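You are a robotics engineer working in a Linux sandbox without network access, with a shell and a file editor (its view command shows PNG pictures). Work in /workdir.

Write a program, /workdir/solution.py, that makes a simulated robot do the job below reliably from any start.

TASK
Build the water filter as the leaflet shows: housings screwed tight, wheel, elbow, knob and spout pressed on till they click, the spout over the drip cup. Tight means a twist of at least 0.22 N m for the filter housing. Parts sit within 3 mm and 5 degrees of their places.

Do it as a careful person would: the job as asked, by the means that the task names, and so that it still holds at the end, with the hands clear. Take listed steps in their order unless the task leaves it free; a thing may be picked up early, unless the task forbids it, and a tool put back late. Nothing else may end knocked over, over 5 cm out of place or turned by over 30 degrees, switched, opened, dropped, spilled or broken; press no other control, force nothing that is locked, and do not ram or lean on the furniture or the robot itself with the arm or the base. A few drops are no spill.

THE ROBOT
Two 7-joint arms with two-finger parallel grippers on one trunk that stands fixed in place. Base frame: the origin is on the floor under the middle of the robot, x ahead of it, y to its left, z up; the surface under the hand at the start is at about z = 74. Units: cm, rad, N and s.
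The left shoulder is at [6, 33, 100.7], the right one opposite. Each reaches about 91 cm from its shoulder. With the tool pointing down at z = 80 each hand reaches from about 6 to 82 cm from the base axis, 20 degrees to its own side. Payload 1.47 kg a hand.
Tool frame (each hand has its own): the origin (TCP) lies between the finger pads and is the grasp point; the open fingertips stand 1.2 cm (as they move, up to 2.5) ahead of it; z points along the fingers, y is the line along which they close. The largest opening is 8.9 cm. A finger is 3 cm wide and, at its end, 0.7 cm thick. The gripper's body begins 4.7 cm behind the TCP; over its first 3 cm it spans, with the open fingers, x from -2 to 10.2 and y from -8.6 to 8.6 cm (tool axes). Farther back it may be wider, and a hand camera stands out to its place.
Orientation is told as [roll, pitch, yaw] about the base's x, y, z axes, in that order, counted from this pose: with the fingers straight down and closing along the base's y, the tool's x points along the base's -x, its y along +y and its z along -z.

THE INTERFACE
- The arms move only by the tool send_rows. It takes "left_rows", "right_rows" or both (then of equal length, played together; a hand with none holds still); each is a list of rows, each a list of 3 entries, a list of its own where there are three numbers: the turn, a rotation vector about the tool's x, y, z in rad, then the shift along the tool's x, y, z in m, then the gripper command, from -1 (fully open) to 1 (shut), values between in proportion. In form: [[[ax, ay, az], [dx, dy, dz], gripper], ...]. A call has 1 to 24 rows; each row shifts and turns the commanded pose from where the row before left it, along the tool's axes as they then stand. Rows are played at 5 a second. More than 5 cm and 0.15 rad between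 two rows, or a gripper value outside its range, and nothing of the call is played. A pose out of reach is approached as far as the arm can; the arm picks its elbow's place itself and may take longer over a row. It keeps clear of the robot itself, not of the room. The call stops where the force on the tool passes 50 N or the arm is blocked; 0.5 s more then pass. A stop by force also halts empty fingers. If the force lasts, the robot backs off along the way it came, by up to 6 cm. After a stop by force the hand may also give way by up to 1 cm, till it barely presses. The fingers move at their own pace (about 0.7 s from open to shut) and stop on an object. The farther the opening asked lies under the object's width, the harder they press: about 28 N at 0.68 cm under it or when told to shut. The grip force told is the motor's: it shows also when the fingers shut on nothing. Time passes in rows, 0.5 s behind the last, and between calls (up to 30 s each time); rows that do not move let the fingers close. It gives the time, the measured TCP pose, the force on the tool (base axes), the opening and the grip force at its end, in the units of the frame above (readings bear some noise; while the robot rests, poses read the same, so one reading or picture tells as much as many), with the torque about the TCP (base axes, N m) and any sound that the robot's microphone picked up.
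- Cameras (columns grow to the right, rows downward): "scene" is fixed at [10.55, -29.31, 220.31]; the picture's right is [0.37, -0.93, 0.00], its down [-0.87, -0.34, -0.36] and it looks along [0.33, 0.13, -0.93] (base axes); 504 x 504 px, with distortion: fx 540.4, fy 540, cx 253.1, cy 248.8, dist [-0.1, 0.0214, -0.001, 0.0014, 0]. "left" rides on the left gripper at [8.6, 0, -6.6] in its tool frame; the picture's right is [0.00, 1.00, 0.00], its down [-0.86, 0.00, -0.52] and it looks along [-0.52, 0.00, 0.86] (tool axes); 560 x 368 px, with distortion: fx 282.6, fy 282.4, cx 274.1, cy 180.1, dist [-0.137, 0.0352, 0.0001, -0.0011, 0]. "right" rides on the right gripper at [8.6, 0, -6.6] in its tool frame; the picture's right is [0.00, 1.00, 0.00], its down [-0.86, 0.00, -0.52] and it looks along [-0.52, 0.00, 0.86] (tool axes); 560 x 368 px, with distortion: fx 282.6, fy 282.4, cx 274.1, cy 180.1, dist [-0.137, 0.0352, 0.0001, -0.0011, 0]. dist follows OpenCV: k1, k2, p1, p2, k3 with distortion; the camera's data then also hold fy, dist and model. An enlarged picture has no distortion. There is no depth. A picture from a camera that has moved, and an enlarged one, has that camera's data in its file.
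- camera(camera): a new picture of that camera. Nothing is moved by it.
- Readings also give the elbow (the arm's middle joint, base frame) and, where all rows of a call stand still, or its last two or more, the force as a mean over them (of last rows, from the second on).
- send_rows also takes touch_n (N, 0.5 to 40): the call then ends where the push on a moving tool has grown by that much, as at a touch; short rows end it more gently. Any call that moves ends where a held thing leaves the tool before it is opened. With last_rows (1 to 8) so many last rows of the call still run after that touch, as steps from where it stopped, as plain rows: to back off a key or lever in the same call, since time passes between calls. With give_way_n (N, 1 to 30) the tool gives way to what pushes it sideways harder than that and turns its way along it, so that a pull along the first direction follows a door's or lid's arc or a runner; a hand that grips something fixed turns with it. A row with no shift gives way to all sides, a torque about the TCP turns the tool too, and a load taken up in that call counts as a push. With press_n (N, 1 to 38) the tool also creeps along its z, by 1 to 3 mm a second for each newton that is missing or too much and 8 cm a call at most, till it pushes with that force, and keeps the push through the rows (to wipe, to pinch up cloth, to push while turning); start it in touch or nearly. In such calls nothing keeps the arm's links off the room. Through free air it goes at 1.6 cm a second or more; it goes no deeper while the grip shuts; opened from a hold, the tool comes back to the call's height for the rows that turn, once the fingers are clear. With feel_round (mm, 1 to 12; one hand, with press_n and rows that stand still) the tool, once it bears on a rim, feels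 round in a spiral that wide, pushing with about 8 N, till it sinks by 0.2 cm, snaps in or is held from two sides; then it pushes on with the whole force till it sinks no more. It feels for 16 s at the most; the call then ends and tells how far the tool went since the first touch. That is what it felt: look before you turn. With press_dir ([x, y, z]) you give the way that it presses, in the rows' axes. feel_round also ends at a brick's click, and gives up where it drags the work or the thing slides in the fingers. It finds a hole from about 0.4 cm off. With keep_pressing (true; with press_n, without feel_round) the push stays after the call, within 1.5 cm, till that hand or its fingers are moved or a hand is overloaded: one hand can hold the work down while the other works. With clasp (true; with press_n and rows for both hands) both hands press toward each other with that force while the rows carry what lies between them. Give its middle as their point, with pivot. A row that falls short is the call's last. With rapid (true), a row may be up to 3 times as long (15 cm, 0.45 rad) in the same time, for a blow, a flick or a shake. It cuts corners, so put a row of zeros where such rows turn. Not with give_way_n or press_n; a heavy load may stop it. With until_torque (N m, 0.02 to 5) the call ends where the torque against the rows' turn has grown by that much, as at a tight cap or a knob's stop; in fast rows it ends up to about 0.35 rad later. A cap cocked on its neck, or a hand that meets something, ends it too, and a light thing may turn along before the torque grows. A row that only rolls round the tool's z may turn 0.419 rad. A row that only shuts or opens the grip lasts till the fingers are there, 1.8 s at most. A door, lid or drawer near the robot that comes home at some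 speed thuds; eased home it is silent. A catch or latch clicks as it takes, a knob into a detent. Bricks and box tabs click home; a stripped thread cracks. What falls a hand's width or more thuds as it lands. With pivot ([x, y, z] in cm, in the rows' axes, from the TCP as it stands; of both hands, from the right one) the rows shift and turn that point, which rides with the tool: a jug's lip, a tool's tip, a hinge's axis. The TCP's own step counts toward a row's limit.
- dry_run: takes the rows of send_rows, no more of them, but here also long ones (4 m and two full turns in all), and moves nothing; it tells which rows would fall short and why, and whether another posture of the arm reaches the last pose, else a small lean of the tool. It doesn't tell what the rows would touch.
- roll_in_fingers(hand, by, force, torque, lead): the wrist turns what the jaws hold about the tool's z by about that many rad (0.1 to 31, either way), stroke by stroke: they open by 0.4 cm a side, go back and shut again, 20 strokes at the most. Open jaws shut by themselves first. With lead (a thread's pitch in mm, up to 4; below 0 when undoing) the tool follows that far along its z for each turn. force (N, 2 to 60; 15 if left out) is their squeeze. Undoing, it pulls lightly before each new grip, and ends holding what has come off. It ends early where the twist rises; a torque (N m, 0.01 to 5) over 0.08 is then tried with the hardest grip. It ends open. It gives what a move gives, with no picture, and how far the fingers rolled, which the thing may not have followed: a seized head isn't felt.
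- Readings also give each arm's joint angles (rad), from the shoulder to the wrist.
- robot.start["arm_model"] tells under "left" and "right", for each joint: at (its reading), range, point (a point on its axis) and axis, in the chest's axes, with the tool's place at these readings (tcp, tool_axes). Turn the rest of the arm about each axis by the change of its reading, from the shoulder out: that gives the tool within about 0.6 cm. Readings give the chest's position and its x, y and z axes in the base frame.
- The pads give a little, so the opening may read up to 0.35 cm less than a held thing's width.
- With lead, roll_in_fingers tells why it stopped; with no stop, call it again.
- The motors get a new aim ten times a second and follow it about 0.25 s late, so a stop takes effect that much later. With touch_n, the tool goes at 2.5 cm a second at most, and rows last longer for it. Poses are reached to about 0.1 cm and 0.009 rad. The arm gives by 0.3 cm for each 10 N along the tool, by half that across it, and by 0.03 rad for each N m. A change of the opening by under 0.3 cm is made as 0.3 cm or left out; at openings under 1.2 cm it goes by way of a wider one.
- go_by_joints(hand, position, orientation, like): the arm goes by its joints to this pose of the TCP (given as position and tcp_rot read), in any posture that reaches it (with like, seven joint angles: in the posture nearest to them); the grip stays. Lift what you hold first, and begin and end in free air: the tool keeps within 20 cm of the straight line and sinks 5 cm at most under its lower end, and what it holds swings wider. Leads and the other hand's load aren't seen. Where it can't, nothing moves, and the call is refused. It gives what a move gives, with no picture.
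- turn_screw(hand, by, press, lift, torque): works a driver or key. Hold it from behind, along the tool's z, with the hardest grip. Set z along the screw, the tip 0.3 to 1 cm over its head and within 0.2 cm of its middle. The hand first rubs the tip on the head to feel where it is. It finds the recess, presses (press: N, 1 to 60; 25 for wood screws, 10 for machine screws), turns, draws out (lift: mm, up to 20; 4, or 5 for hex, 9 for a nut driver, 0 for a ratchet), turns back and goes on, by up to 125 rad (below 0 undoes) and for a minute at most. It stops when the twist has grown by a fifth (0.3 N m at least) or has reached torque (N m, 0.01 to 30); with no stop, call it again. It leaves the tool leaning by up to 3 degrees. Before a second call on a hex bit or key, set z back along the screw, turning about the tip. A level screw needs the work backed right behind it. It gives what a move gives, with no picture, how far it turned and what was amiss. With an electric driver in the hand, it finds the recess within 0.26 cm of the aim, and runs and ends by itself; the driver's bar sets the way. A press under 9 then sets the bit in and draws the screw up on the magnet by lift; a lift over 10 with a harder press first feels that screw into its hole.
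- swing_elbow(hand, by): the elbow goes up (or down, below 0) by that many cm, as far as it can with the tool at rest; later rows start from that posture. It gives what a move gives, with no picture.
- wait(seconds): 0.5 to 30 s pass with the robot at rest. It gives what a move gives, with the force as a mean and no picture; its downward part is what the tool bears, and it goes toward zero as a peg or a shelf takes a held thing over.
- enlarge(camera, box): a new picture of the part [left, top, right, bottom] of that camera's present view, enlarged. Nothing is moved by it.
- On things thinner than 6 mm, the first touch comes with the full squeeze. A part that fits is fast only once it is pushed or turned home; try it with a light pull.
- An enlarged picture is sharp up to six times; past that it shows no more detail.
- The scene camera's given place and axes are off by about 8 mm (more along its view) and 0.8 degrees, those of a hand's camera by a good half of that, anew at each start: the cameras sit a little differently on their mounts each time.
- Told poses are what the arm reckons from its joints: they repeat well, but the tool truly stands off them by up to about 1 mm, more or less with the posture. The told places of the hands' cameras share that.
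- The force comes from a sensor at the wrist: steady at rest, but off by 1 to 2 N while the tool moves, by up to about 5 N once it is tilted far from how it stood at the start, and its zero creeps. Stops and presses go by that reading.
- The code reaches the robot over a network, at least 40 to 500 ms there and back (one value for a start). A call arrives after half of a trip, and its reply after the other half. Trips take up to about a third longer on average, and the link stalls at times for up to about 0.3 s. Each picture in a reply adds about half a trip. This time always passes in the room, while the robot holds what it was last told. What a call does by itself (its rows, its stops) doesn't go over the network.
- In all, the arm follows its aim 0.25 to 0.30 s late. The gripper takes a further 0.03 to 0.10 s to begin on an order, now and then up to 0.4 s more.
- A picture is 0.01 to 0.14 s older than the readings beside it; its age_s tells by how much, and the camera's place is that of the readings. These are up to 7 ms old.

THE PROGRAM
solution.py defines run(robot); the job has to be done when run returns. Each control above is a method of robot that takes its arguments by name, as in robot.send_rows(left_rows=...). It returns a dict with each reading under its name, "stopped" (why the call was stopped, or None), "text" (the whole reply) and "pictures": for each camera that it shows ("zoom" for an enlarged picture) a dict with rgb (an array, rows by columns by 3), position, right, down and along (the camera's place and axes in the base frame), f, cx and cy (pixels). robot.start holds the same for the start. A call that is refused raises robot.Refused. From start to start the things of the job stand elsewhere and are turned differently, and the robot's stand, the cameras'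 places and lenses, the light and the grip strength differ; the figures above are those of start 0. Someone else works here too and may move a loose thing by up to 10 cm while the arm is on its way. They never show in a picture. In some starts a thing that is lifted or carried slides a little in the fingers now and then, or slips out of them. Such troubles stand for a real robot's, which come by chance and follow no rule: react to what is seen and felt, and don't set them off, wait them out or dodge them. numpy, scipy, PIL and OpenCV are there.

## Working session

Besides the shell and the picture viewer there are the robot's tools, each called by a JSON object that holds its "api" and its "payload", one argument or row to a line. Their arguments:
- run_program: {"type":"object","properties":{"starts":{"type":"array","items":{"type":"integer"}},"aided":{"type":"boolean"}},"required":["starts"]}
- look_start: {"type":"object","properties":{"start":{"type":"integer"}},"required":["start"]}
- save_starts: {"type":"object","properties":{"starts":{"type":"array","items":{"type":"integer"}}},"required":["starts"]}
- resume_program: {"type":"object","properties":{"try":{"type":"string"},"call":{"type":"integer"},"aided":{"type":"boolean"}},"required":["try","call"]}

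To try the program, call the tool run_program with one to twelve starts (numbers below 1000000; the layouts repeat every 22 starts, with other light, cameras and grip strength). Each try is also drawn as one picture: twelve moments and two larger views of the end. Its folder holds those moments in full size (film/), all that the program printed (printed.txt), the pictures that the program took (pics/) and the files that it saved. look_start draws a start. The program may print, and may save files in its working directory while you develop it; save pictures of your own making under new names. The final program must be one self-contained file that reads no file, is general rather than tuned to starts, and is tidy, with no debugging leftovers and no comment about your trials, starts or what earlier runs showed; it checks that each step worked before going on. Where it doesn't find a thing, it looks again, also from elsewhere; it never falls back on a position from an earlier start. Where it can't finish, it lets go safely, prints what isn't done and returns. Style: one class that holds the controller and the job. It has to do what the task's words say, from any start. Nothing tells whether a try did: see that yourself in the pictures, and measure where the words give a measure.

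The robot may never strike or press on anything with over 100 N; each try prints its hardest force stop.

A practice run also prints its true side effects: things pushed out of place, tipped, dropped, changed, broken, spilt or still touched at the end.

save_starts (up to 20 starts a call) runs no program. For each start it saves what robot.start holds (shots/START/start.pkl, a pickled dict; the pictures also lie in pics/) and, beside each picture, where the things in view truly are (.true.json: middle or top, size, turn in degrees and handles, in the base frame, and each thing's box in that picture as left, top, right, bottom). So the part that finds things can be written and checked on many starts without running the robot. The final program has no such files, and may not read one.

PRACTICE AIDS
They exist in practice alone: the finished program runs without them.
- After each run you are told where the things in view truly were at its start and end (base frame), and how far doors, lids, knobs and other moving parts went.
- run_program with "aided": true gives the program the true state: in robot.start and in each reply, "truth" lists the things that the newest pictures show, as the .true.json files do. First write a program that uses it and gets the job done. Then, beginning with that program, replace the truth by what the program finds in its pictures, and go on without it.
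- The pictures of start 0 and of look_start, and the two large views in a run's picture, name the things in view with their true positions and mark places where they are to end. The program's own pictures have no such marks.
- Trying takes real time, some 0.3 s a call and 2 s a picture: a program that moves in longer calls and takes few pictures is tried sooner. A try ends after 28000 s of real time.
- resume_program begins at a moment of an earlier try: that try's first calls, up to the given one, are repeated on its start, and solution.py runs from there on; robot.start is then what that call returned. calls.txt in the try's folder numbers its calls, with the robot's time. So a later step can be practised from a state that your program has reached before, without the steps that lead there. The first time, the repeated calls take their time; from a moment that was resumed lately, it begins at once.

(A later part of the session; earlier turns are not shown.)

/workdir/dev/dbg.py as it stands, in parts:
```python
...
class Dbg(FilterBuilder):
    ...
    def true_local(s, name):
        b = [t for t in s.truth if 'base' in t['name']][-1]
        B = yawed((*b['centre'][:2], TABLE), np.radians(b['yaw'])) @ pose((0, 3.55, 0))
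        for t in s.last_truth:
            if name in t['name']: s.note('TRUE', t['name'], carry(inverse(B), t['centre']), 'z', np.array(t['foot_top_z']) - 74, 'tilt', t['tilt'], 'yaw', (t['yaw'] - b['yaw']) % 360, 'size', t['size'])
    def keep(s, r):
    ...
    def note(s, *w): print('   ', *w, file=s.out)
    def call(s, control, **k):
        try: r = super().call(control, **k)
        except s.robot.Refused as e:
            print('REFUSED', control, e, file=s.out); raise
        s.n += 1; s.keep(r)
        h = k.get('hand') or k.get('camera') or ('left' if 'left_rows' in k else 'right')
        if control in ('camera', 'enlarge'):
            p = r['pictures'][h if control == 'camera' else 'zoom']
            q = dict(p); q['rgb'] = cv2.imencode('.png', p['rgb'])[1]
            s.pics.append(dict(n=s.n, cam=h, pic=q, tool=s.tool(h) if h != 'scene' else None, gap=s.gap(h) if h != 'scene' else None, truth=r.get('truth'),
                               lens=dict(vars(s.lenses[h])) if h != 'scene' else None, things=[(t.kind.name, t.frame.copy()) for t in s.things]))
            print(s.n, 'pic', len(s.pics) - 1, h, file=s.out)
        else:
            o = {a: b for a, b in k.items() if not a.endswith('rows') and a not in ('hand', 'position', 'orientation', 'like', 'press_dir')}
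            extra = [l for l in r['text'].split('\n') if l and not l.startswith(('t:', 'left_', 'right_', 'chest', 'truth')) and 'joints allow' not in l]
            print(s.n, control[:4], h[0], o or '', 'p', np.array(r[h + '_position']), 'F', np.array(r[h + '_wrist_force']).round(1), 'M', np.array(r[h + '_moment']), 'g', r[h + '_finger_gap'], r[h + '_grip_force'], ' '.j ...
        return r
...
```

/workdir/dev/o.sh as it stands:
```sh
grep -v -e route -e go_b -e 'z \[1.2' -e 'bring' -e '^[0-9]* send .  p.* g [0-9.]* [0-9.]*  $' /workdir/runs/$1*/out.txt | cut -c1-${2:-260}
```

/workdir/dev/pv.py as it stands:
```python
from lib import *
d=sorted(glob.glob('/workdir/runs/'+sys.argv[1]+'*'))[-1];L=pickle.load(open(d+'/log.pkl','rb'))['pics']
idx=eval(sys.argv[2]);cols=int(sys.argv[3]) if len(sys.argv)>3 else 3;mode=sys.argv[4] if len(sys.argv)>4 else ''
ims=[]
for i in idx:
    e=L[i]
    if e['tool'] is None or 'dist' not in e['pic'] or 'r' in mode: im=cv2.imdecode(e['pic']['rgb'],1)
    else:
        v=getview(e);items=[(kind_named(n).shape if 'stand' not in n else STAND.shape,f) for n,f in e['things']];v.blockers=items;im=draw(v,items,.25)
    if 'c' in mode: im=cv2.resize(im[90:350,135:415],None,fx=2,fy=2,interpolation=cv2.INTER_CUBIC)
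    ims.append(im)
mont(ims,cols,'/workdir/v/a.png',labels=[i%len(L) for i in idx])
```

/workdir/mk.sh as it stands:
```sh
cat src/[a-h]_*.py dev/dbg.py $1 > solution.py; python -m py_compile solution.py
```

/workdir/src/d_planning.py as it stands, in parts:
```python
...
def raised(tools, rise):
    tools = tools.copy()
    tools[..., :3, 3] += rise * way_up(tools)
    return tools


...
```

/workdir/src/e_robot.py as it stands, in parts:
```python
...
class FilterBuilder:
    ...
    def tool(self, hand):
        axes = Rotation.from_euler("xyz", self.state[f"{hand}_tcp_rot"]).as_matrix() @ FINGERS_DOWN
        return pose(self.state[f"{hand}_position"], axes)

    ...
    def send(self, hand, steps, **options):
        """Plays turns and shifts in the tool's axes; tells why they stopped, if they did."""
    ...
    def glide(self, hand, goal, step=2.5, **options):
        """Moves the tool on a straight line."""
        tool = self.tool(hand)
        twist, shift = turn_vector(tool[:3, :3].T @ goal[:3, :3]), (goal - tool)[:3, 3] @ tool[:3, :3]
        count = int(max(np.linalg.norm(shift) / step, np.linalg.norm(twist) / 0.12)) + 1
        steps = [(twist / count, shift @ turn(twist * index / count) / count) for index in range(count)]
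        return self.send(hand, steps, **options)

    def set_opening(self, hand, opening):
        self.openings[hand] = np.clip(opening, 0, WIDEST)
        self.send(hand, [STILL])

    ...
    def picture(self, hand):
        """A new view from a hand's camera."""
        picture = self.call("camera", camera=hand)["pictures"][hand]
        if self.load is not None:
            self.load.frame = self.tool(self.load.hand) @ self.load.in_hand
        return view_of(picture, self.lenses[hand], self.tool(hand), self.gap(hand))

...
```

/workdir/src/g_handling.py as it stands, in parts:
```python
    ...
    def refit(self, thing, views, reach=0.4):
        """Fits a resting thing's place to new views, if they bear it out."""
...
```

```bash
cd /workdir; sh dev/o.sh 020 | grep -v 'z \[0. '; cd dev; python pv.py 020 "range(9)" 3
```

```text
    restored /workdir/ck/36_30_105_42_-3_91_365.gz 36_30_105_42_-3_91_366
    PLAN filter housing left 4.5 lean 45.0 w 5.52
216 send l  p [ 36.2   29.95 104.81] F [-0.5  0.4  0.2] M [-0.06 -0.06  0.  ] g 7.89 0.1 stops so far: 1, the hardest at 50 N
220 pic 0 left
    refit filter housing [ 0.06 -0.03  0.  ] 0.73
221 send l  p [72.28 12.85 81.21] F [-0.7  0.4  0.6] M [-0.1  -0.03 -0.1 ] g 7.89 0.1 stops so far: 1, the hardest at 50 N
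222 send l {'touch_n': 5} p [73.2  12.49 77.96] F [0.1 0.4 0.4] M [-0.07  0.03 -0.02] g 7.89 0.1 stops so far: 1, the hardest at 50 N
223 send l  p [73.17 12.49 77.93] F [-0.2  0.3  0.7] M [-0.11  0.01 -0.05] g 5.41 22.7 stops so far: 1, the hardest at 50 N
224 send l  p [73.11 12.51 82.85] F [-0.4  0.5 -0.4] M [-0.12  0.01 -0.06] g 5.41 23.2 stops so far: 1, the hardest at 50 N
227 pic 1 left
    refit base [0. 0. 0.] 0.0
    load [ 0.14 -0.02 -0.04] 0.006199420082941757 0.64
228 send l  p [57.98 -3.21 95.71] F [ 0.6  1.2 -0.6] M [-0.1   0.07 -0.14] g 5.41 22.6 stops so far: 1, the hardest at 50 N
229 pic 2 left
    refit base [0.1  0.04 0.  ] 0.0
    load [0.15 0.   0.02] -0.002643330906210164 0.64
    off [ 0.08 -0.09 -8.43]
230 send l  p [58.09 -3.36 95.69] F [ 0.   0.5 -0.2] M [-0.02  0.03 -0.04] g 5.41 22.9 stops so far: 1, the hardest at 50 N
231 send l {'touch_n': 5} p [57.96 -3.27 92.09] F [-0.1  0.6 -0.5] M [-0.04  0.02 -0.04] g 5.41 22.7 stops so far: 1, the hardest at 50 N
232 send l {'touch_n': 5} p [57.89 -3.12 88.53] F [-0.2  0.6 -0.4] M [-0.02  0.01 -0.02] g 5.41 22.9 stops so far: 1, the hardest at 50 N
233 send l {'touch_n': 5} p [57.75 -3.08 87.75] F [0.4 0.2 0.1] M [-0.05 -0.02 -0.01] g 5.41 21.9 stops so far: 1, the hardest at 50 N stopped in row 9 (left hand): TOUCH
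    height [-10.62   0.45   3.77]
234 pic 3 left
235 send l  p [57.85 -3.16 87.76] F [0.  0.4 0.4] M [-0.02  0.04 -0.03] g 6.32 0.2 stops so far: 1, the hardest at 50 N
236 send l  p [57.75 -3.09 92.64] F [0.1 0.8 0. ] M [-0.07  0.02 -0.04] g 6.32 0.1 stops so far: 1, the hardest at 50 N
237 pic 4 left
    TRUE filter housing [-16.25 -37.77   2.7 ] z [-0.1  5.4] tilt 90 yaw 88.0 size [5.4, 5.4, 10.8]
    TRUE filter housing [-38.82 -34.73   2.7 ] z [-0.1  5.4] tilt 90 yaw 96.0 size [5.4, 5.4, 10.8]
238 send r  p [ 36.27 -29.94 104.9 ] F [-1.  -0.1  0.4] M [ 0.02 -0.16  0.01] g 2.18 0.1 stops so far: 1, the hardest at 50 N
    CHECKPOINT housing set call 238 t 408.6
239 send l  p [57.78 -3.15 92.74] F [-0.1  0.5  0.3] M [-0.03  0.02 -0.03] g 7.92 0.0 stops so far: 1, the hardest at 50 N
241 pic 5 left
    refit filter housing [-0.11 -0.18  0.  ] 0.54
242 send l  p [58.6  -4.27 90.49] F [-0.4  0.4  0.6] M [-0.06 -0.06  0.  ] g 7.92 0.1 stops so far: 1, the hardest at 50 N
243 send l {'touch_n': 5} p [58.56 -4.25 87.06] F [-0.4  0.6  0.2] M [-0.09 -0.05  0.  ] g 7.92 0.0 stops so far: 1, the hardest at 50 N
244 send l  p [58.61 -4.08 87.17] F [-2.   3.9  2.5] M [ 0.19 -0.15 -0.03] g 5.41 23.1 stops so far: 1, the hardest at 50 N
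245 pic 6 left
246 send r  p [ 36.26 -29.94 104.9 ] F [-0.9  0.1  0.2] M [-0.01 -0.14  0.01] g 2.18 0.1 stops so far: 1, the hardest at 50 N
    CHECKPOINT housing held call 246 t 420.1
247 send l {'press_n': 5, 'until_torque': 0.3} p [58.6  -4.07 87.14] F [-3.9  5.   5.6] M [ 0.15 -0.2   0.03] g 5.41 23.8 stops so far: 1, the hardest at 50 N
248 pic 7 left
    TRUE filter housing [-16.25 -37.77   2.7 ] z [-0.1  5.4] tilt 90 yaw 88.0 size [5.4, 5.4, 10.8]
    TRUE filter housing [-38.82 -34.73   2.7 ] z [-0.1  5.4] tilt 90 yaw 96.0 size [5.4, 5.4, 10.8]
249 send l {'press_n': 5, 'until_torque': 0.3} p [58.6  -4.07 87.12] F [-3.5  4.9  3.9] M [ 0.05 -0.15  0.01] g 5.41 22.4 stops so far: 1, the hardest at 50 N
250 pic 8 left
    TRUE filter housing [-16.25 -37.77   2.7 ] z [-0.1  5.4] tilt 90 yaw 88.0 size [5.4, 5.4, 10.8]
    TRUE filter housing [-38.82 -34.73   2.7 ] z [-0.1  5.4] tilt 90 yaw 96.0 size [5.4, 5.4, 10.8]
251 send l {'press_n': 5, 'until_torque': 0.3} p [58.61 -4.07 87.07] F [-3.8  5.8  3.9] M [-0.26 -0.14  0.01] g 5.41 22.6 stops so far: 1, the hardest at 50 N
252 pic 9 left
    TRUE filter housing [-16.25 -37.77   2.7 ] z [-0.1  5.4] tilt 90 yaw 88.0 size [5.4, 5.4, 10.8]
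    TRUE filter housing [-38.82 -34.73   2.7 ] z [-0.1  5.4] tilt 90 yaw 96.0 size [5.4, 5.4, 10.8]
    real 46 s, cpu 2 s, sim 426 s
```

View /workdir/v/a.png

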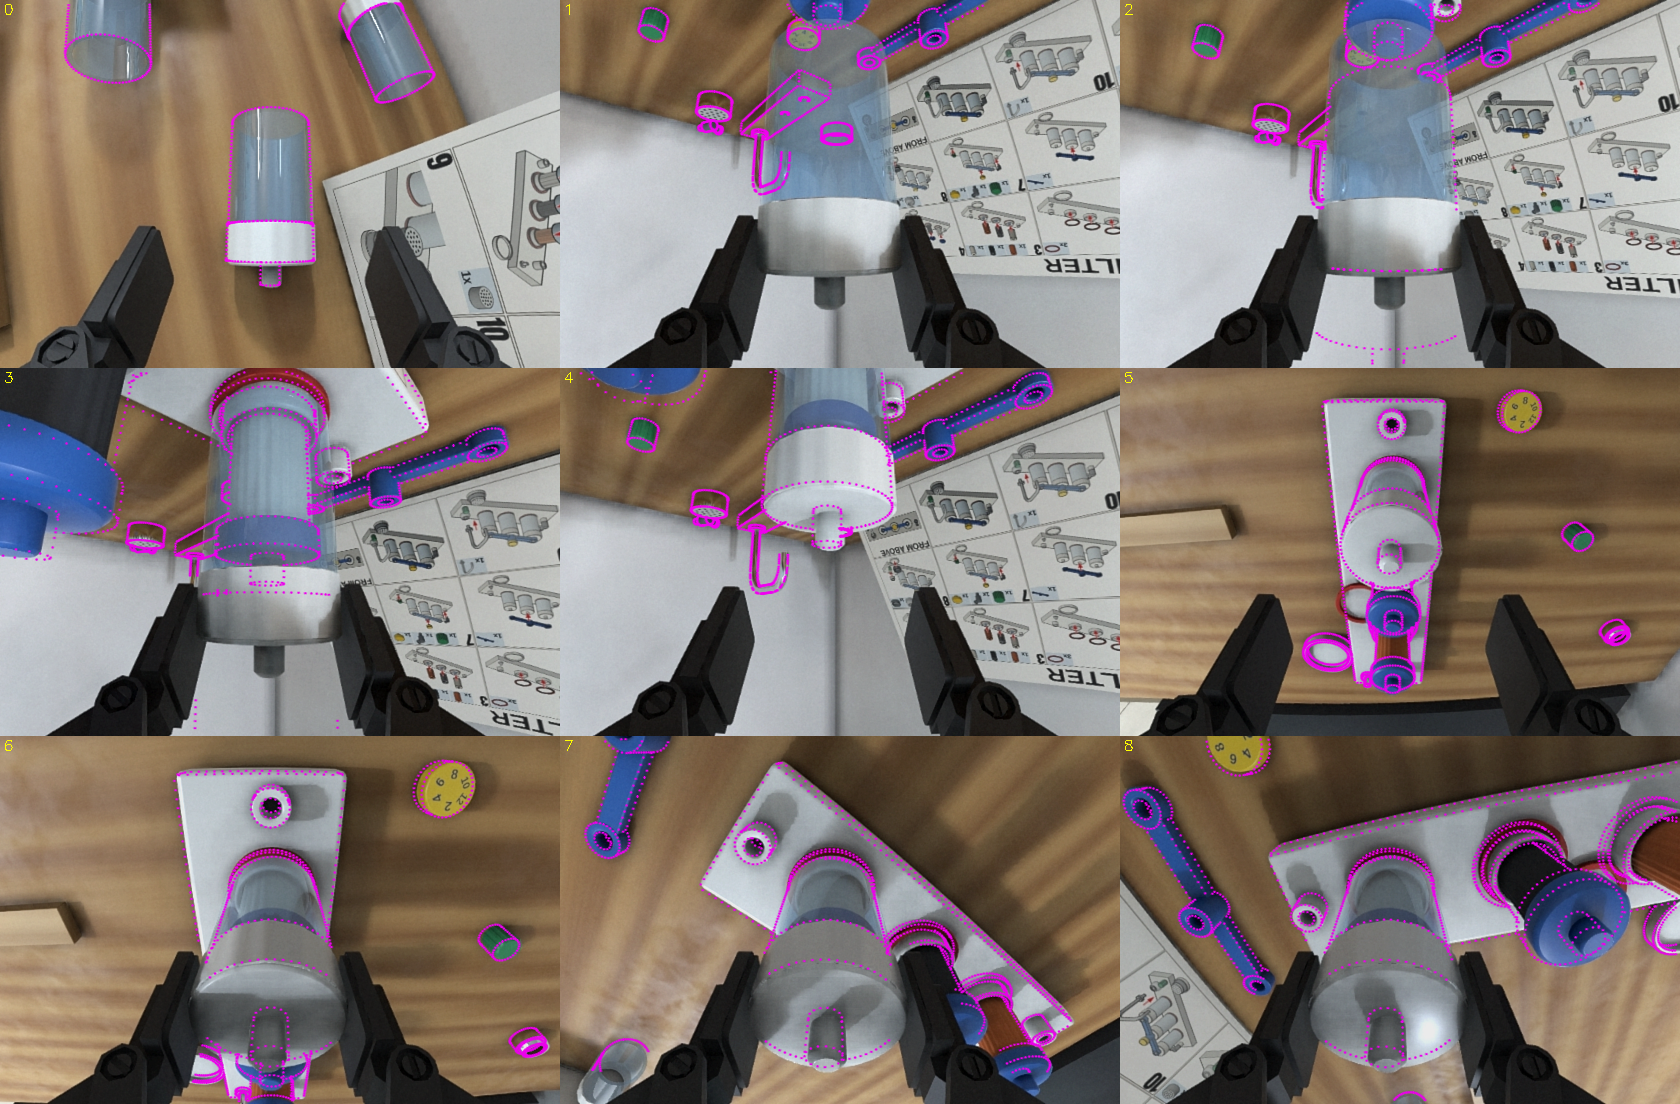

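```bash
cd /workdir; head -20 runs/020*/printed.txt | cut -c1-300; grep -n -i stop runs/020*/calls.txt | head; sed -n '208,218p' runs/020*/calls.txt | cut -c1-200
```

```text
208 355.1 s send_rows
209 358.2 s send_rows
210 360.3 s send_rows
211 360.6 s camera
212 362.4 s send_rows
213 364.1 s send_rows
214 364.4 s camera
215 365.6 s send_rows
216 367.8 s send_rows
217 369.7 s go_by_joints
218 372.0 s go_by_joints
```

```bash
cd /workdir; python - <<'E'
p='/workdir/dev/dbg.py';s=open(p).read()
s=s.replace("'chest', 'truth'))","'chest', 'truth', 'stops so far'))").replace("[:300]","[:500]")
s=s.replace("if name in t['name']: s.note","if name in t['name'] and t['foot_top_z'][0] > 74.3: s.note")
s=s.replace("        if control in ('camera', 'enlarge'):","        if control == 'roll_in_fingers': print({a: b for a, b in r.items() if not a.startswith(('left', 'right', 'chest', 'truth', 'text'))}, file=s.out)\n        if control in ('camera', 'enlarge'):")
open(p,'w').write(s)
E
cat dev/xl.py > dev/x2.py; cat >> dev/x2.py <<'E'
def main(s):
    h = 'left'
    s.call('roll_in_fingers', hand=h, by=6.28, torque=0.3, lead=2.5); s.picture(h)
    s.call('roll_in_fingers', hand=h, by=20, torque=0.3, lead=2.5); s.picture(h)
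    s.note(s.base.frame[:2, 3]); s.refit(s.base, [s.picture(h)])
    s.call('roll_in_fingers', hand=h, by=3, torque=0.3, lead=2.5)
    s.set_opening(h, 0)
    for i in range(8): s.send(h, [(Z * .03, 0 * Z)])
    s.set_opening(h, 6.5); s.refit(s.base, [s.picture(h)]); s.load = None
    s.glide(h, raised(s.tool(h), 6)); 
    p = s.call('enlarge', camera=h, box=[220, 130, 330, 260]); s.true_local('housing')
E
sh mk.sh dev/x2.py
```

```text
(no output)
```

{"api": "resume_program", "payload": {
  "try": "runs/020_start27",
  "call": 246,
  "aided": true
}}

```text
start 27: the program ran to its end; ended at 520 s after 19 calls; force stops 0; side effects: none; picture: runs/021_start27/film.png
truly, at the start (base frame, cm): water filter base middle [48.1, 0.7, 76.4], turned 176.0 degrees; sealing ring middle [55.5, 31.5, 75.4], turned 90.0 degrees; sediment cartridge middle [41.5, 26.2, 77.5], turned -103.0 degrees; cartridge cap middle [47.4, -17.8, 75.1], turned -156.0 degrees; sealing ring middle [55.5, 24.0, 75.4], turned 90.0 degrees; carbon cartridge middle [46.8, 17.0, 77.5], turned 91.0 degrees; cartridge cap middle [52.0, -32.7, 75.1], turned -168.0 degrees; sealing ring middle [55.5, 16.5, 75.4], turned 90.0 degrees; mineral cartridge middle [62.9, 21.1, 77.5], turned 116.0 degrees; cartridge cap middle [64.0, -21.5, 75.1], turned 43.0 degrees; top bar middle [73.4, -5.8, 75.4], turned -92.0 degrees; spout collar middle [35.4, -34.8, 75.0], turned 66.0 degrees; drip cup middle [85.1, -33.4, 75.1], turned -178.0 degrees; drip grid middle [63.0, -37.2, 75.3], turned -55.0 degrees; filter housing middle [66.7, 33.7, 76.7], turned -96.0 degrees; filter housing middle [89.0, 29.1, 76.7], turned -88.0 degrees
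truly, at the end (base frame, cm): water filter base middle [48.1, 0.7, 76.4], turned 177.0 degrees; sealing ring middle [50.2, -3.6, 77.0], turned -93.0 degrees; sediment cartridge middle [58.6, -4.0, 80.3], turned 78.0 degrees; cartridge cap middle [50.4, -3.6, 84.1], turned 19.0 degrees; sealing ring middle [58.7, -4.1, 77.0], turned -94.0 degrees; carbon cartridge middle [50.3, -3.6, 80.3], turned -87.0 degrees; cartridge cap middle [58.7, -4.0, 84.1], turned 17.0 degrees; sealing ring middle [45.9, 0.2, 77.0], turned -122.0 degrees; mineral cartridge middle [42.0, -3.1, 80.3], turned -64.0 degrees; cartridge cap middle [42.0, -3.0, 84.1], turned -141.0 degrees; top bar middle [73.4, -5.8, 75.4], turned -92.0 degrees; spout collar middle [35.4, -34.8, 75.0], turned 66.0 degrees; drip cup middle [85.1, -33.4, 75.1], turned -178.0 degrees; drip grid middle [63.0, -37.2, 75.3], turned -55.0 degrees; filter housing middle [66.7, 33.7, 76.7], turned -96.0 degrees; filter housing middle [89.0, 29.1, 76.7], turned -88.0 degrees
```

```bash
cd /workdir; cut -c1-700 runs/021*/out.txt
```

```text
    restored /workdir/ck/59_-4_87_36_-30_105_420.gz 59_-4_87_36_-30_105_416
{'stopped': None, 't': 435.1, 'stops so far': '1, the hardest at 50 N', 'fingers rolled': 6.283, 'strokes': 3, 'pictures': {}}
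247 roll l {'by': 6.28, 'torque': 0.3, 'lead': 2.5} p [58.6  -4.05 86.99] F [-0.3  0.2  0.2] M [-0.02 -0.03  0.  ] g 6.8 0.0 fingers rolled: 6.283 strokes: 3
248 pic 0 left
{'stopped': 'the twist at the wrist rose to the torque asked for', 't': 492.7, 'stops so far': '1, the hardest at 50 N', 'fingers rolled': 12.182, 'strokes': 6, 'pictures': {}}
249 roll l {'by': 20, 'torque': 0.3, 'lead': 2.5} p [58.66 -3.99 86.63] F [-0.5  0.   0.4] M [ 0.   -0.07  0.  ] g 6.73 0.0 fingers rolled: 12.182 strokes: 6 stopped: the twist at the wrist rose to the torque asked for
250 pic 1 left
    [47.83 -2.71]
251 pic 2 left
    refit base [-0.15 -0.04  0.  ] 0.79
{'stopped': 'the twist at the wrist rose to the torque asked for', 't': 505.7, 'stops so far': '1, the hardest at 50 N', 'fingers rolled': 0.0, 'strokes': 2, 'pictures': {}}
252 roll l {'by': 3, 'torque': 0.3, 'lead': 2.5} p [58.68 -3.95 86.64] F [-0.5  0.1  0.3] M [-0.02 -0.07  0.  ] g 6.73 0.0 fingers rolled: 0.0 strokes: 2 stopped: the twist at the wrist rose to the torque asked for
253 send l  p [58.69 -3.96 86.63] F [-2.   1.6  2. ] M [ 0.   -0.05  0.07] g 5.41 23.0 
254 send l  p [58.69 -3.95 86.62] F [-0.9 -0.2  0.4] M [-0.18 -0.22  0.53] g 5.41 22.3 
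255 send l  p [58.7  -3.95 86.62] F [-0.7  0.8  0.4] M [-0.17 -0.12  0.47] g 5.41 23.0 
256 send l  p [58.67 -3.98 86.63] F [-0.5  0.2  0.7] M [-0.06  0.    0.48] g 5.41 22.7 
257 send l  p [58.68 -3.98 86.63] F [-0.1 -0.1  0.6] M [-0.02  0.    0.45] g 5.41 23.2 
258 send l  p [58.71 -3.96 86.64] F [ 0.9 -0.3  0.5] M [ 0.   -0.04  0.44] g 5.37 22.5 
259 send l  p [58.76 -3.93 86.63] F [0.8 1.8 0.6] M [-0.26 -0.23  0.45] g 5.37 22.6 
260 send l  p [58.73 -3.96 86.63] F [0.9 1.6 0.8] M [-0.05 -0.03  0.61] g 5.37 22.6 
261 send l  p [58.67 -4.   86.63] F [-0.5  0.8  0.3] M [-0.23 -0.24  0.63] g 5.37 22.5 
262 send l  p [58.66 -4.   86.62] F [-0.2  0.3  0.5] M [-0.05 -0.03 -0.01] g 6.49 0.1 
263 pic 3 left
    refit base [-0.03 -0.06  0.  ] 0.94
264 send l  p [58.62 -3.97 92.61] F [0.3 0.  0.5] M [ 0.01  0.05 -0.01] g 6.49 0.1 
265 pic 4 left
    real 110 s, cpu 1 s, sim 520 s
```

```bash
cd /workdir; ls; ls src dev; wc -l src/* dev/*.py; cat mk.sh
```

```text
__pycache__
ck
dev
lst.py
mk.sh
mk0.sh
pics
runs
shots
solution.py
src
start0
v
dev:
a.txt
base0.py
cal.pkl
cal16r.pkl
cal16r2.pkl
cam.py
colours.pkl
dbg.py
det.pkl
deta.pkl
detb.pkl
e1.py
e2.py
e3.py
e4.py
ground.pkl
kin.py
lib.py
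m1.py
m2.py
m2b.py
m3.py
m4.py
meas.py
mont.py
o.sh
ov.py
pv.py
s1.py
s2.py
t1.py
t10.py
t11.py
t12.py
t13.py
t14.py
t15.py
t2.py
t3.py
t4.py
t5.py
t6.py
t7.py
t8.py
t9.py
x1.py
x2.py
xl.py

src:
a_geometry.py
b_parts.py
c_vision.py
d_planning.py
e_robot.py
f_finding.py
g_handling.py
   216 src/a_geometry.py
   124 src/b_parts.py
   383 src/c_vision.py
   273 src/d_planning.py
   129 src/e_robot.py
    61 src/f_finding.py
    63 src/g_handling.py
    58 dev/base0.py
    12 dev/cam.py
    73 dev/dbg.py
    15 dev/e1.py
    20 dev/e2.py
    29 dev/e3.py
    30 dev/e4.py
    37 dev/kin.py
    50 dev/lib.py
     8 dev/m1.py
    17 dev/m2.py
     7 dev/m2b.py
    27 dev/m3.py
    36 dev/m4.py
    46 dev/meas.py
    15 dev/mont.py
    30 dev/ov.py
    12 dev/pv.py
     4 dev/s1.py
     8 dev/s2.py
    16 dev/t1.py
    15 dev/t10.py
    12 dev/t11.py
    14 dev/t12.py
    18 dev/t13.py
    14 dev/t14.py
    17 dev/t15.py
    12 dev/t2.py
    14 dev/t3.py
    30 dev/t4.py
     9 dev/t5.py
    21 dev/t6.py
    11 dev/t7.py
    18 dev/t8.py
     7 dev/t9.py
    13 dev/x1.py
    44 dev/x2.py
    33 dev/xl.py
  2101 total
cat src/[a-h]_*.py dev/dbg.py $1 > solution.py; python -m py_compile solution.py
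```

```bash
cd /workdir; cat src/a_geometry.py src/b_parts.py
```

```text
"""Builds the water filter kit as its leaflet shows, with two arms and their hand cameras.

Lengths are in cm, angles in rad, forces in N. A pose is a 4 x 4 matrix. A part's own frame has
its origin under the part and z along its axis.
"""
from collections import namedtuple
from functools import cache
from itertools import product
from types import SimpleNamespace

import cv2
import numpy as np
from scipy.spatial.transform import Rotation

X, Y, Z = np.eye(3)
TABLE = 74.0
HANDS = ("left", "right")
FINGERS_DOWN = np.diag([-1.0, 1.0, -1.0])
WIDEST = 8.88
CROSSING = 20
STILL = (np.zeros(3), np.zeros(3))
EIGHTHS = np.arange(8) * np.pi / 4


# ---------------------------------------------------------------- poses

def unit(v):
    return v / np.maximum(np.linalg.norm(v, axis=-1, keepdims=True), 1e-9)


def turn(vector):
    return cv2.Rodrigues(np.array(vector, float))[0]


def turn_vector(matrix):
    return Rotation.from_matrix(matrix).as_rotvec()


def pose(place=(0, 0, 0), axes=np.eye(3)):
    result = np.eye(4)
    result[:3, :3], result[:3, 3] = axes, place
    return result


def yawed(place, yaw):
    return pose(place, turn(Z * yaw))


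def twisted(twist):
    return pose(twist[:3], turn(twist[3:]))


def inverse(frame):
    return pose(-frame[:3, 3] @ frame[:3, :3], frame[:3, :3].T)


def carry(frame, points):
    return np.asarray(points, float) @ frame[:3, :3].T + frame[:3, 3]


def shifted(frame, shift):
    return pose(shift) @ frame


def axes_along(z, y_hint=Y):
    """Right-handed axes with the given z, and y as near to the hint as it can be."""
    z = unit(np.array(z, float))
    x = np.cross(y_hint, z)
    x = unit(x if np.linalg.norm(x) > 1e-6 else np.cross(Z, z) + np.cross(X, z))
    return np.column_stack([x, np.cross(z, x), z])


def heading(vector):
    return np.arctan2(vector[1], vector[0])


def angle_between(a, b):
    return np.arccos(np.clip(unit(np.array(a, float)) @ unit(np.array(b, float)), -1, 1))


# ---------------------------------------------------------------- shapes

Solid = namedtuple("Solid", "frame half bore is_round has_rims")


def tube(low, high, radius, bore=0.0, at=(0, 0, 0), along=Z, has_rims=True):
    axes = axes_along(along)
    return Solid(pose(np.array(at) + axes[:, 2] * (low + high) / 2, axes),
                 np.array([radius, radius, (high - low) / 2]), bore, True, has_rims)


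def box(low, high, frame=np.eye(4)):
    low, high = np.array(low, float), np.array(high, float)
    return Solid(frame @ pose((low + high) / 2), (high - low) / 2, 0.0, False, True)


def shape_of(solids):
    """Packs solids into arrays."""
    frames, half, bore, is_round, _ = (np.array(column) for column in zip(*solids))
    return SimpleNamespace(solids=solids, frames=frames, half=half, bore=bore, is_round=is_round, creases={})


def creases(shape, spacing):
    """Points and tangents along a shape's rims and corners."""
    points, tangents = [], []
    for frame, half, bore, is_round, has_rims in shape.solids:
        if is_round:
            for radius in (r for r in (half[0], bore) if r and has_rims):
                a = np.linspace(0, 2 * np.pi, max(12, int(2 * np.pi * radius / spacing)), False)
                for z in (-half[2], half[2]):
                    points.append(carry(frame, np.c_[radius * np.cos(a), radius * np.sin(a), z + 0 * a]))
                    tangents.append(np.c_[-np.sin(a), np.cos(a), 0 * a] @ frame[:3, :3].T)
            continue
        for axis in range(3):
            steps = np.arange(0.3 - half[axis], half[axis] - 0.2, spacing * 2)
            for signs in ((1, 1), (1, -1), (-1, 1), (-1, -1)):
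                line = np.tile(np.insert(signs, axis, 0) * half, (len(steps), 1))
                line[:, axis] = steps
                points.append(carry(frame, line))
                tangents.append(np.tile(frame[:3, axis], (len(steps), 1)))
    return np.vstack(points), np.vstack(tangents)


def limbs(shape, eye, spacing):
    """Points and tangents along the lines where round solids turn away from the eye."""
    points, tangents = [np.empty((0, 3))], [np.empty((0, 3))]
    for frame, half, _, is_round, _ in shape.solids:
        local = (eye - frame[:3, 3]) @ frame[:3, :3]
        distance = np.hypot(local[0], local[1])
        z = np.arange(0.12 - half[2], half[2] - 0.1, spacing)
        if is_round and distance > 1.2 * half[0]:
            for side in (-1, 1):
                a = heading(local) + side * np.arccos(half[0] / distance)
                points.append(carry(frame, np.c_[half[0] * np.cos(a) + 0 * z, half[0] * np.sin(a) + 0 * z, z]))
                tangents.append(np.tile(frame[:3, 2], (len(z), 1)))
    return np.vstack(points), np.vstack(tangents)


def hidden(shape, points, eye, grow=-0.03):
    """Which points the shape hides from the eye; all in the shape's frame."""
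    axes, middles = shape.frames[:, :3, :3], shape.frames[:, None, :3, 3]
    start = (points - middles) @ axes
    way = (eye - points) @ axes + 1e-12
    half = shape.half[:, None] + grow
    first, second = (-half - start) / way, (half - start) / way
    near = np.minimum(first, second).max(-1).clip(0)
    far = np.maximum(first, second).min(-1).clip(None, 1)
    a = (way[..., :2] ** 2).sum(-1)
    b = (way * start)[..., :2].sum(-1)
    c = (start[..., :2] ** 2).sum(-1)

    def within(radius):
        root = np.sqrt((b * b - a * (c - radius ** 2)).clip(0))
        return (-b - root) / a, (root - b) / a

    enter, leave = within(half[..., 0])
    is_round = shape.is_round[:, None]
    near, far = np.where(is_round, np.maximum(near, enter), near), np.where(is_round, np.minimum(far, leave), far)
    enter, leave = within(shape.bore[:, None] - grow)
    through_bore = (shape.bore[:, None] > 0) & (enter <= near) & (far <= leave)
    return ((near < far) & ~through_bore).any(0)


def distance_to(shape, points):
    """Signed distance from each point to the shape."""
    local = np.abs((points - shape.frames[:, None, :3, 3]) @ shape.frames[:, :3, :3])
    beyond = local - shape.half[:, None]
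    radial = np.hypot(local[..., 0], local[..., 1])
    radial = np.maximum(radial - shape.half[:, None, 0], np.where(shape.bore > 0, shape.bore, -1e3)[:, None] - radial)
    beyond[shape.is_round, :, 0] = radial[shape.is_round]
    beyond[shape.is_round, :, 1] = -1e3
    return (np.linalg.norm(beyond.clip(0), axis=-1) + beyond.max(-1).clip(None, 0)).min(0)


def skin(shape, spacing):
    """Points spread over a shape's outside."""
    points = []
    for frame, half, bore, is_round, _ in shape.solids:
        x, y, z = (np.linspace(-h, h, int(2 * h / spacing) + 2) for h in half)
        if is_round:
            radii = np.linspace(half[0], bore, int((half[0] - bore) / spacing) + 2)
            rings = [(half[0], level) for level in z] + [(r, level) for r in radii[1:] for level in z[[0, -1]]]
            for radius, level in rings:
                a = np.linspace(0, 2 * np.pi, int(2 * np.pi * radius / spacing) + 1, False)
                points.append(carry(frame, np.c_[radius * np.cos(a), radius * np.sin(a), level + 0 * a]))
        else:
            grid = np.stack(np.meshgrid(x, y, z), -1).reshape(-1, 3)
            points.append(carry(frame, grid[(np.abs(grid) > np.array(half) - 1e-6).any(1)]))
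    return np.vstack(points)


def fingertip(gap):
    """How far the fingertips stand ahead of the TCP; they swing on an arc."""
    return np.sqrt(5.5 ** 2 - (gap / 2 - 0.9) ** 2) - 3.0


def fingers(gap):
    """The solids of both fingers and their links, in the tool's frame."""
    tip, pad = fingertip(gap), gap / 2
    return [solid for side in (np.eye(4), yawed((0, 0, 0), np.pi)) for solid in (
        box((-1.55, pad, tip - 1.2), (1.55, pad + 0.7, tip), side),
        box((-1.55, pad, tip - 4.3), (1.55, pad + 1.3, tip - 1.2), side),
        box((-1.3, pad, tip - 5.2), (1.3, pad + 2.0, tip - 4.0), side),
        box((-1.3, pad, tip - 6.4), (1.3, pad + 3.6, tip - 5.2), side),
        box((-0.8, pad, tip - 9.5), (0.8, 5.8 + 0.33 * gap, tip - 6.4), side))]


HAND_BODY = [box((-2.4, -5.3, -8), (2.4, 5.3, -4.7)), box((-3.6, -5.3, -15), (3.6, 5.3, -8)),
             box((-5.7, -2.2, -12.2), (-3, 2.2, -8.2)), box((7.3, -1.5, -10.3), (11.2, 1.5, -6.5)),
             box((3, -0.6, -13), (8, 0.6, -9)), tube(-19, -15, 5.4)]
BODY_POINTS = skin(shape_of(HAND_BODY), 1.3)


@cache
def hand_points(gap):
    return np.vstack([skin(shape_of(fingers(gap)), 0.7), BODY_POINTS])


# ---------------------------------------------------------------- the kit

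COLOURS = {  # brightness, warmth and greenness beside the table's wood: means, then spreads
    "wood": ((-0.1, 0.03, 0.0), (0.7, 0.17, 0.06)), "white": ((0.4, -0.5, -0.04), (0.35, 0.18, 0.06)),
    "grey": ((-0.3, -0.6, -0.05), (0.35, 0.15, 0.06)), "black": ((-0.75, -0.53, -0.06), (0.45, 0.18, 0.06)),
    "glass": ((0.05, -0.72, -0.03), (0.3, 0.18, 0.06)), "chrome": ((0.1, -0.48, -0.04), (0.7, 0.22, 0.07)),
    "blue": ((-0.4, -1.42, -0.1), (0.5, 0.35, 0.12)), "red": ((-0.25, 0.4, -0.36), (0.5, 0.3, 0.14)),
    "orange": ((-0.25, 0.48, -0.1), (0.5, 0.2, 0.07)), "yellow": ((0.0, 0.65, 0.3), (0.5, 0.35, 0.14)),
    "green": ((-0.5, -0.8, 0.45), (0.5, 0.35, 0.2))}


def hold(width, span, floors, spins=(0.0,), at=(0, 0, 0), turned=(0, 0, 0), cost=0.0):
    """A line that the jaws can close on: its width, its span, and the floors the fingers may reach down to."""
    return SimpleNamespace(width=width, span=span, floors=floors, spins=spins, cost=cost,
                           frame=pose(at, turn(np.radians(turned))))


def grasps_of(shape, holds):
    """The tool poses in which a shape can be gripped, the best first."""
    grasps = []
    for hold, lean, back in product(holds, np.radians(np.arange(-90, 91, 15)), (0, 0.75, 1.5)):
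        side, tip, axes = 1 if lean >= 0 else -1, fingertip(hold.width), turn(Y * lean) @ FINGERS_DOWN
        for (rank, floor), spin in product(enumerate(hold.floors), hold.spins):
            corner = np.array([side * (1.55 * np.cos(2 * lean) + back), 0, floor])
            tool = pose(corner - axes @ [-1.55 * side, 0, tip], axes)
            x, _, z = carry(inverse(tool), np.outer(np.linspace(*hold.span, 20), Z)).T
            covered = np.mean((np.abs(x) < 1.3) & (z < tip) & (z > tip - 4.3))
            tool = hold.frame @ yawed((0, 0, 0), spin) @ tool
            if covered > 0.45 and distance_to(shape, carry(tool, hand_points(hold.width + 0.3)[::2])).min() > 0:
                cost = hold.cost + 0.5 * rank + 1.5 * abs(lean) + 0.3 * (side < 0) + 0.5 * back + 2 * (1 - covered)
                grasps.append(SimpleNamespace(tool=tool, width=hold.width, lean=angle_between(tool[:3, 2], -Z), cost=cost))
    return sorted(grasps, key=lambda grasp: grasp.cost)


def kind(name, holds=(), symmetry=24, rests=(), raised=0.0, **solids):
    """A kind of thing. Its solids come by colour; rests are the turns it may lie in besides upright."""
    shape = shape_of([solid for group in solids.values() for solid in group])
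    coats = [skin(shape_of(group), 0.2) for group in solids.values()]
    tints = np.repeat([list(COLOURS).index(colour) for colour in solids], [len(coat) for coat in coats])
    order = np.random.default_rng(0).permutation(len(tints))
    shape.skin, shape.tints = np.vstack(coats)[order], tints[order]
    lying = [pose(-Z * (shape.skin @ tilt[2]).min(), tilt) for tilt in map(turn, np.radians(rests))]
    rests = [np.eye(4), *lying] + [pose(Z * raised)] * (raised > 0)
    return SimpleNamespace(name=name, shape=shape, symmetry=symmetry, rests=rests, grasps=grasps_of(shape, holds))


def bend(middle, radius, first, last, thickness):
    """A pipe's bend in the y-z plane, as short tubes."""
    angles = np.linspace(first, last, 5)
    knots = middle + radius * np.c_[0 * angles, np.cos(angles), np.sin(angles)]
    return [tube(0, np.linalg.norm(b - a), thickness, at=a, along=b - a, has_rims=False) for a, b in zip(knots, knots[1:])]


STAGES = [np.array([x, 0.67, 0]) for x in (-10.95, -2.55, 5.85)]
INLET, OUTLET = np.array([-16.41, 0.67, 0]), np.array([13.73, 2.07, 0])
VALVE, HOLDER = np.array([16.17, -2.77, 0]), np.array([13.74, -8.455, 0])
SIDE, OTHER_SIDE, OVER = (0, 90, 0), (0, -90, 0), (0, 180, 0)

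BASE = kind("base", symmetry=1,
            white=[box((-18, -4.74, 0.3), (18, 4.74, 2.8)), tube(2.8, 4.75, 1.1, 0.62, OUTLET),
                   tube(2.8, 4.4, 1.01, 0.51, INLET), tube(0.3, 1.44, 3.44, 2.98, HOLDER),
                   tube(0.3, 0.7, 2.98, at=HOLDER), *(tube(2.8, 4.35, 2.27, 1.95, at) for at in STAGES)],
            blue=[tube(2.8, 4.6, 0.62, at=at) for at in STAGES],
            chrome=[tube(2.8, 3.2, 0.87, at=VALVE), tube(3.2, 4.33, 0.39, at=VALVE)])
RING = kind("sealing ring", [hold(1.04, (0.08, 0.5), (0.08,), (0, np.pi), Y * 2.26)], raised=1.22, red=[tube(0, 0.48, 2.78, 2.33)])
SEDIMENT, CARBON, MINERAL = (
    kind(f"{name} cartridge", [hold(3.56, (4.4, 7), (4.4,)), hold(3.56, (2.4, 5), (2.4,), cost=1.0)], rests=[SIDE], **{colour: [tube(0, 7, 1.78, 0.63)]})
    for name, colour in (("sediment", "white"), ("carbon", "black"), ("mineral", "orange")))
CAP = kind("cartridge cap", [hold(1.38, (1.1, 2.15), (1.1,)), hold(4.32, (0.25, 1), (0.25,), cost=1.0)],
           blue=[tube(0, 1, 2.16), tube(1, 2.15, 0.69)])
HOUSING = kind("filter housing", [hold(5.52, (7.1, 9.25), (7.1,)), hold(5.38, (3.6, 6.2), (3.6,), cost=1.0),
                                  hold(5.38, (-3.4, -0.8), (-3.4,), turned=OVER, cost=2.0)], rests=[SIDE],
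               glass=[tube(0, 7, 2.69)], white=[tube(7, 9.25, 2.76), tube(9.25, 10.75, 0.6)])
BAR = kind("top bar", [hold(2.62, (1.2, 2.75), (1.2,), np.arange(6) * np.pi / 6)], symmetry=2,
           blue=[tube(0, 2.75, 1.31, 0.63), *(solid for side in (-1, 1) for solid in (
               tube(0, 1.15, 1.3, 0.63, X * side * 8.4), box((side * 4.2 - 3.1, -0.79, 0.1), (side * 4.2 + 3.1, 0.79, 1.06))))])
KNOB = kind("knob", [hold(2.36, (0.5, 2.15), (0.5,)), hold(2.36, (-1.65, 0), (-1.65,), turned=OVER, cost=2.0)], rests=[SIDE], green=[tube(0, 2.15, 1.18)])
WHEEL = kind("wheel", [hold(3.24, (1.15, 2.17), (1.15, 0.5)), hold(3.24, (-2.1, -1.1), (-2.1, -2.7), turned=OVER, cost=2.0),
                       hold(2.17, (-0.5, 0.5), (-0.7,), at=Z * 1.085, turned=(90, 0, 0), cost=2.5)],
             rests=[SIDE, OVER], yellow=[tube(0, 1.05, 0.6), tube(1.05, 2.17, 1.62)])
ELBOW = kind("elbow", [hold(1.83, (1.6, 3.5), (1.6,), (np.pi / 2, -np.pi / 2)),
                          hold(3.3, (2.0, 3.35), (1.6, 1.0, 0.4), (0, np.pi), Y * 0.74, cost=0.5),
                       *(hold(3.3, (-0.6, 0.6), (-0.75,), (0, np.pi), (0, 0.74, 2.67), side, 1.5) for side in (SIDE, OTHER_SIDE)),
                       *(hold(3.5, (-0.45, 0.45), (-0.75,), (np.pi / 2, -np.pi / 2), Z * 1.75, side, 2.5) for side in (SIDE, OTHER_SIDE))],
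             symmetry=1, rests=[SIDE, OTHER_SIDE],
             grey=[tube(0, 1.25, 0.5), tube(1.25, 3.5, 0.915), tube(0.6, 2.05, 0.64, at=Z * 2.67, along=Y),
                   tube(2.05, 2.39, 0.75, at=Z * 2.67, along=Y)])
COLLAR = kind("spout collar", [hold(3.5, (0.25, 1.3), (0.25,))], chrome=[tube(0, 1.3, 1.75, 1.15), tube(1.3, 1.95, 1.4, 1.15)])
CUP = kind("drip cup", [hold(5.86, (0.9, 2.17), (0.9,))], grey=[tube(0, 2.17, 2.93, 2.6), tube(0, 0.3, 2.6)])
GRID = kind("drip grid", [hold(5.14, (1.7, 2.55), (1.9, 0.5))], chrome=[tube(0, 2.55, 2.57)])
SPOUT = kind("spout", [hold(1.2, (8.5, 11), (9.0,), (np.pi / 2, -np.pi / 2))], symmetry=1, raised=0.9,
             chrome=[tube(0, 1.5, 0.6), tube(1.5, 2.0, 1.3), tube(2.0, 9.7, 0.6, has_rims=False),
                     *bend(np.array([0, -3, 9.7]), 3, 0, np.pi / 2, 0.6),
                     tube(3, 7.5, 0.6, at=Z * 12.7, along=-Y, has_rims=False),
                     *bend(np.array([0, -7.5, 9.7]), 3, np.pi / 2, np.pi, 0.6),
                     tube(8.1, 9.7, 0.6, at=Y * -10.5, has_rims=False)])
STAND = kind("spout's stand", symmetry=1, wood=[box((-2.55, -17.8, 0), (2.55, 2.5, 2.4))],
             black=[tube(2.4, 2.41, 0.56, at=Y * -9.7), tube(2.4, 2.41, 0.66, at=Y * -15.2)])
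del ELBOW.rests[0], SPOUT.rests[0]
SEARCH_ORDER = [[BASE], [BAR, RING, CAP, MINERAL, KNOB, WHEEL, HOUSING], [CUP, SEDIMENT, CARBON, GRID, COLLAR], [ELBOW, SPOUT]]


def thing_at(kind, frame, score=1.0):
    """A thing on the table; it has a seat once it is built in, a hand and a pose in it while it is held."""
    return SimpleNamespace(kind=kind, frame=frame, score=score, seat=None, hand=None, in_hand=None)


Seat = namedtuple("Seat", "kind frame depth push")


def seat(kind, at, height, depth, push=0):
    """A part's place on the base, how deep it goes in there, and the push that takes it home."""
    return Seat(kind, pose(at + Z * height), depth, push)


SEATS = [*(seat(RING, at, 4.4, 0.2) for at in STAGES),
         *(seat(kind, at, 2.8, 1.8) for kind, at in zip((SEDIMENT, CARBON, MINERAL), STAGES)),
         *(seat(CAP, at, 9.0, 0.8) for at in STAGES),
         *(seat(HOUSING, at, 3.3, 8.0) for at in STAGES),
         seat(BAR, STAGES[1], 12.55, 1.5), seat(KNOB, VALVE, 3.2, 1.13, 25), seat(ELBOW, INLET, 3.15, 1.25, 25),
         seat(WHEEL, STAGES[1], 14.25, 1.05, 25), seat(COLLAR, OUTLET, 2.8, 1.95), seat(CUP, HOLDER, 0.7, 0.74),
         seat(GRID, HOLDER, 1.0, 1.87), seat(SPOUT, OUTLET, 3.25, 1.5, 25)]
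```

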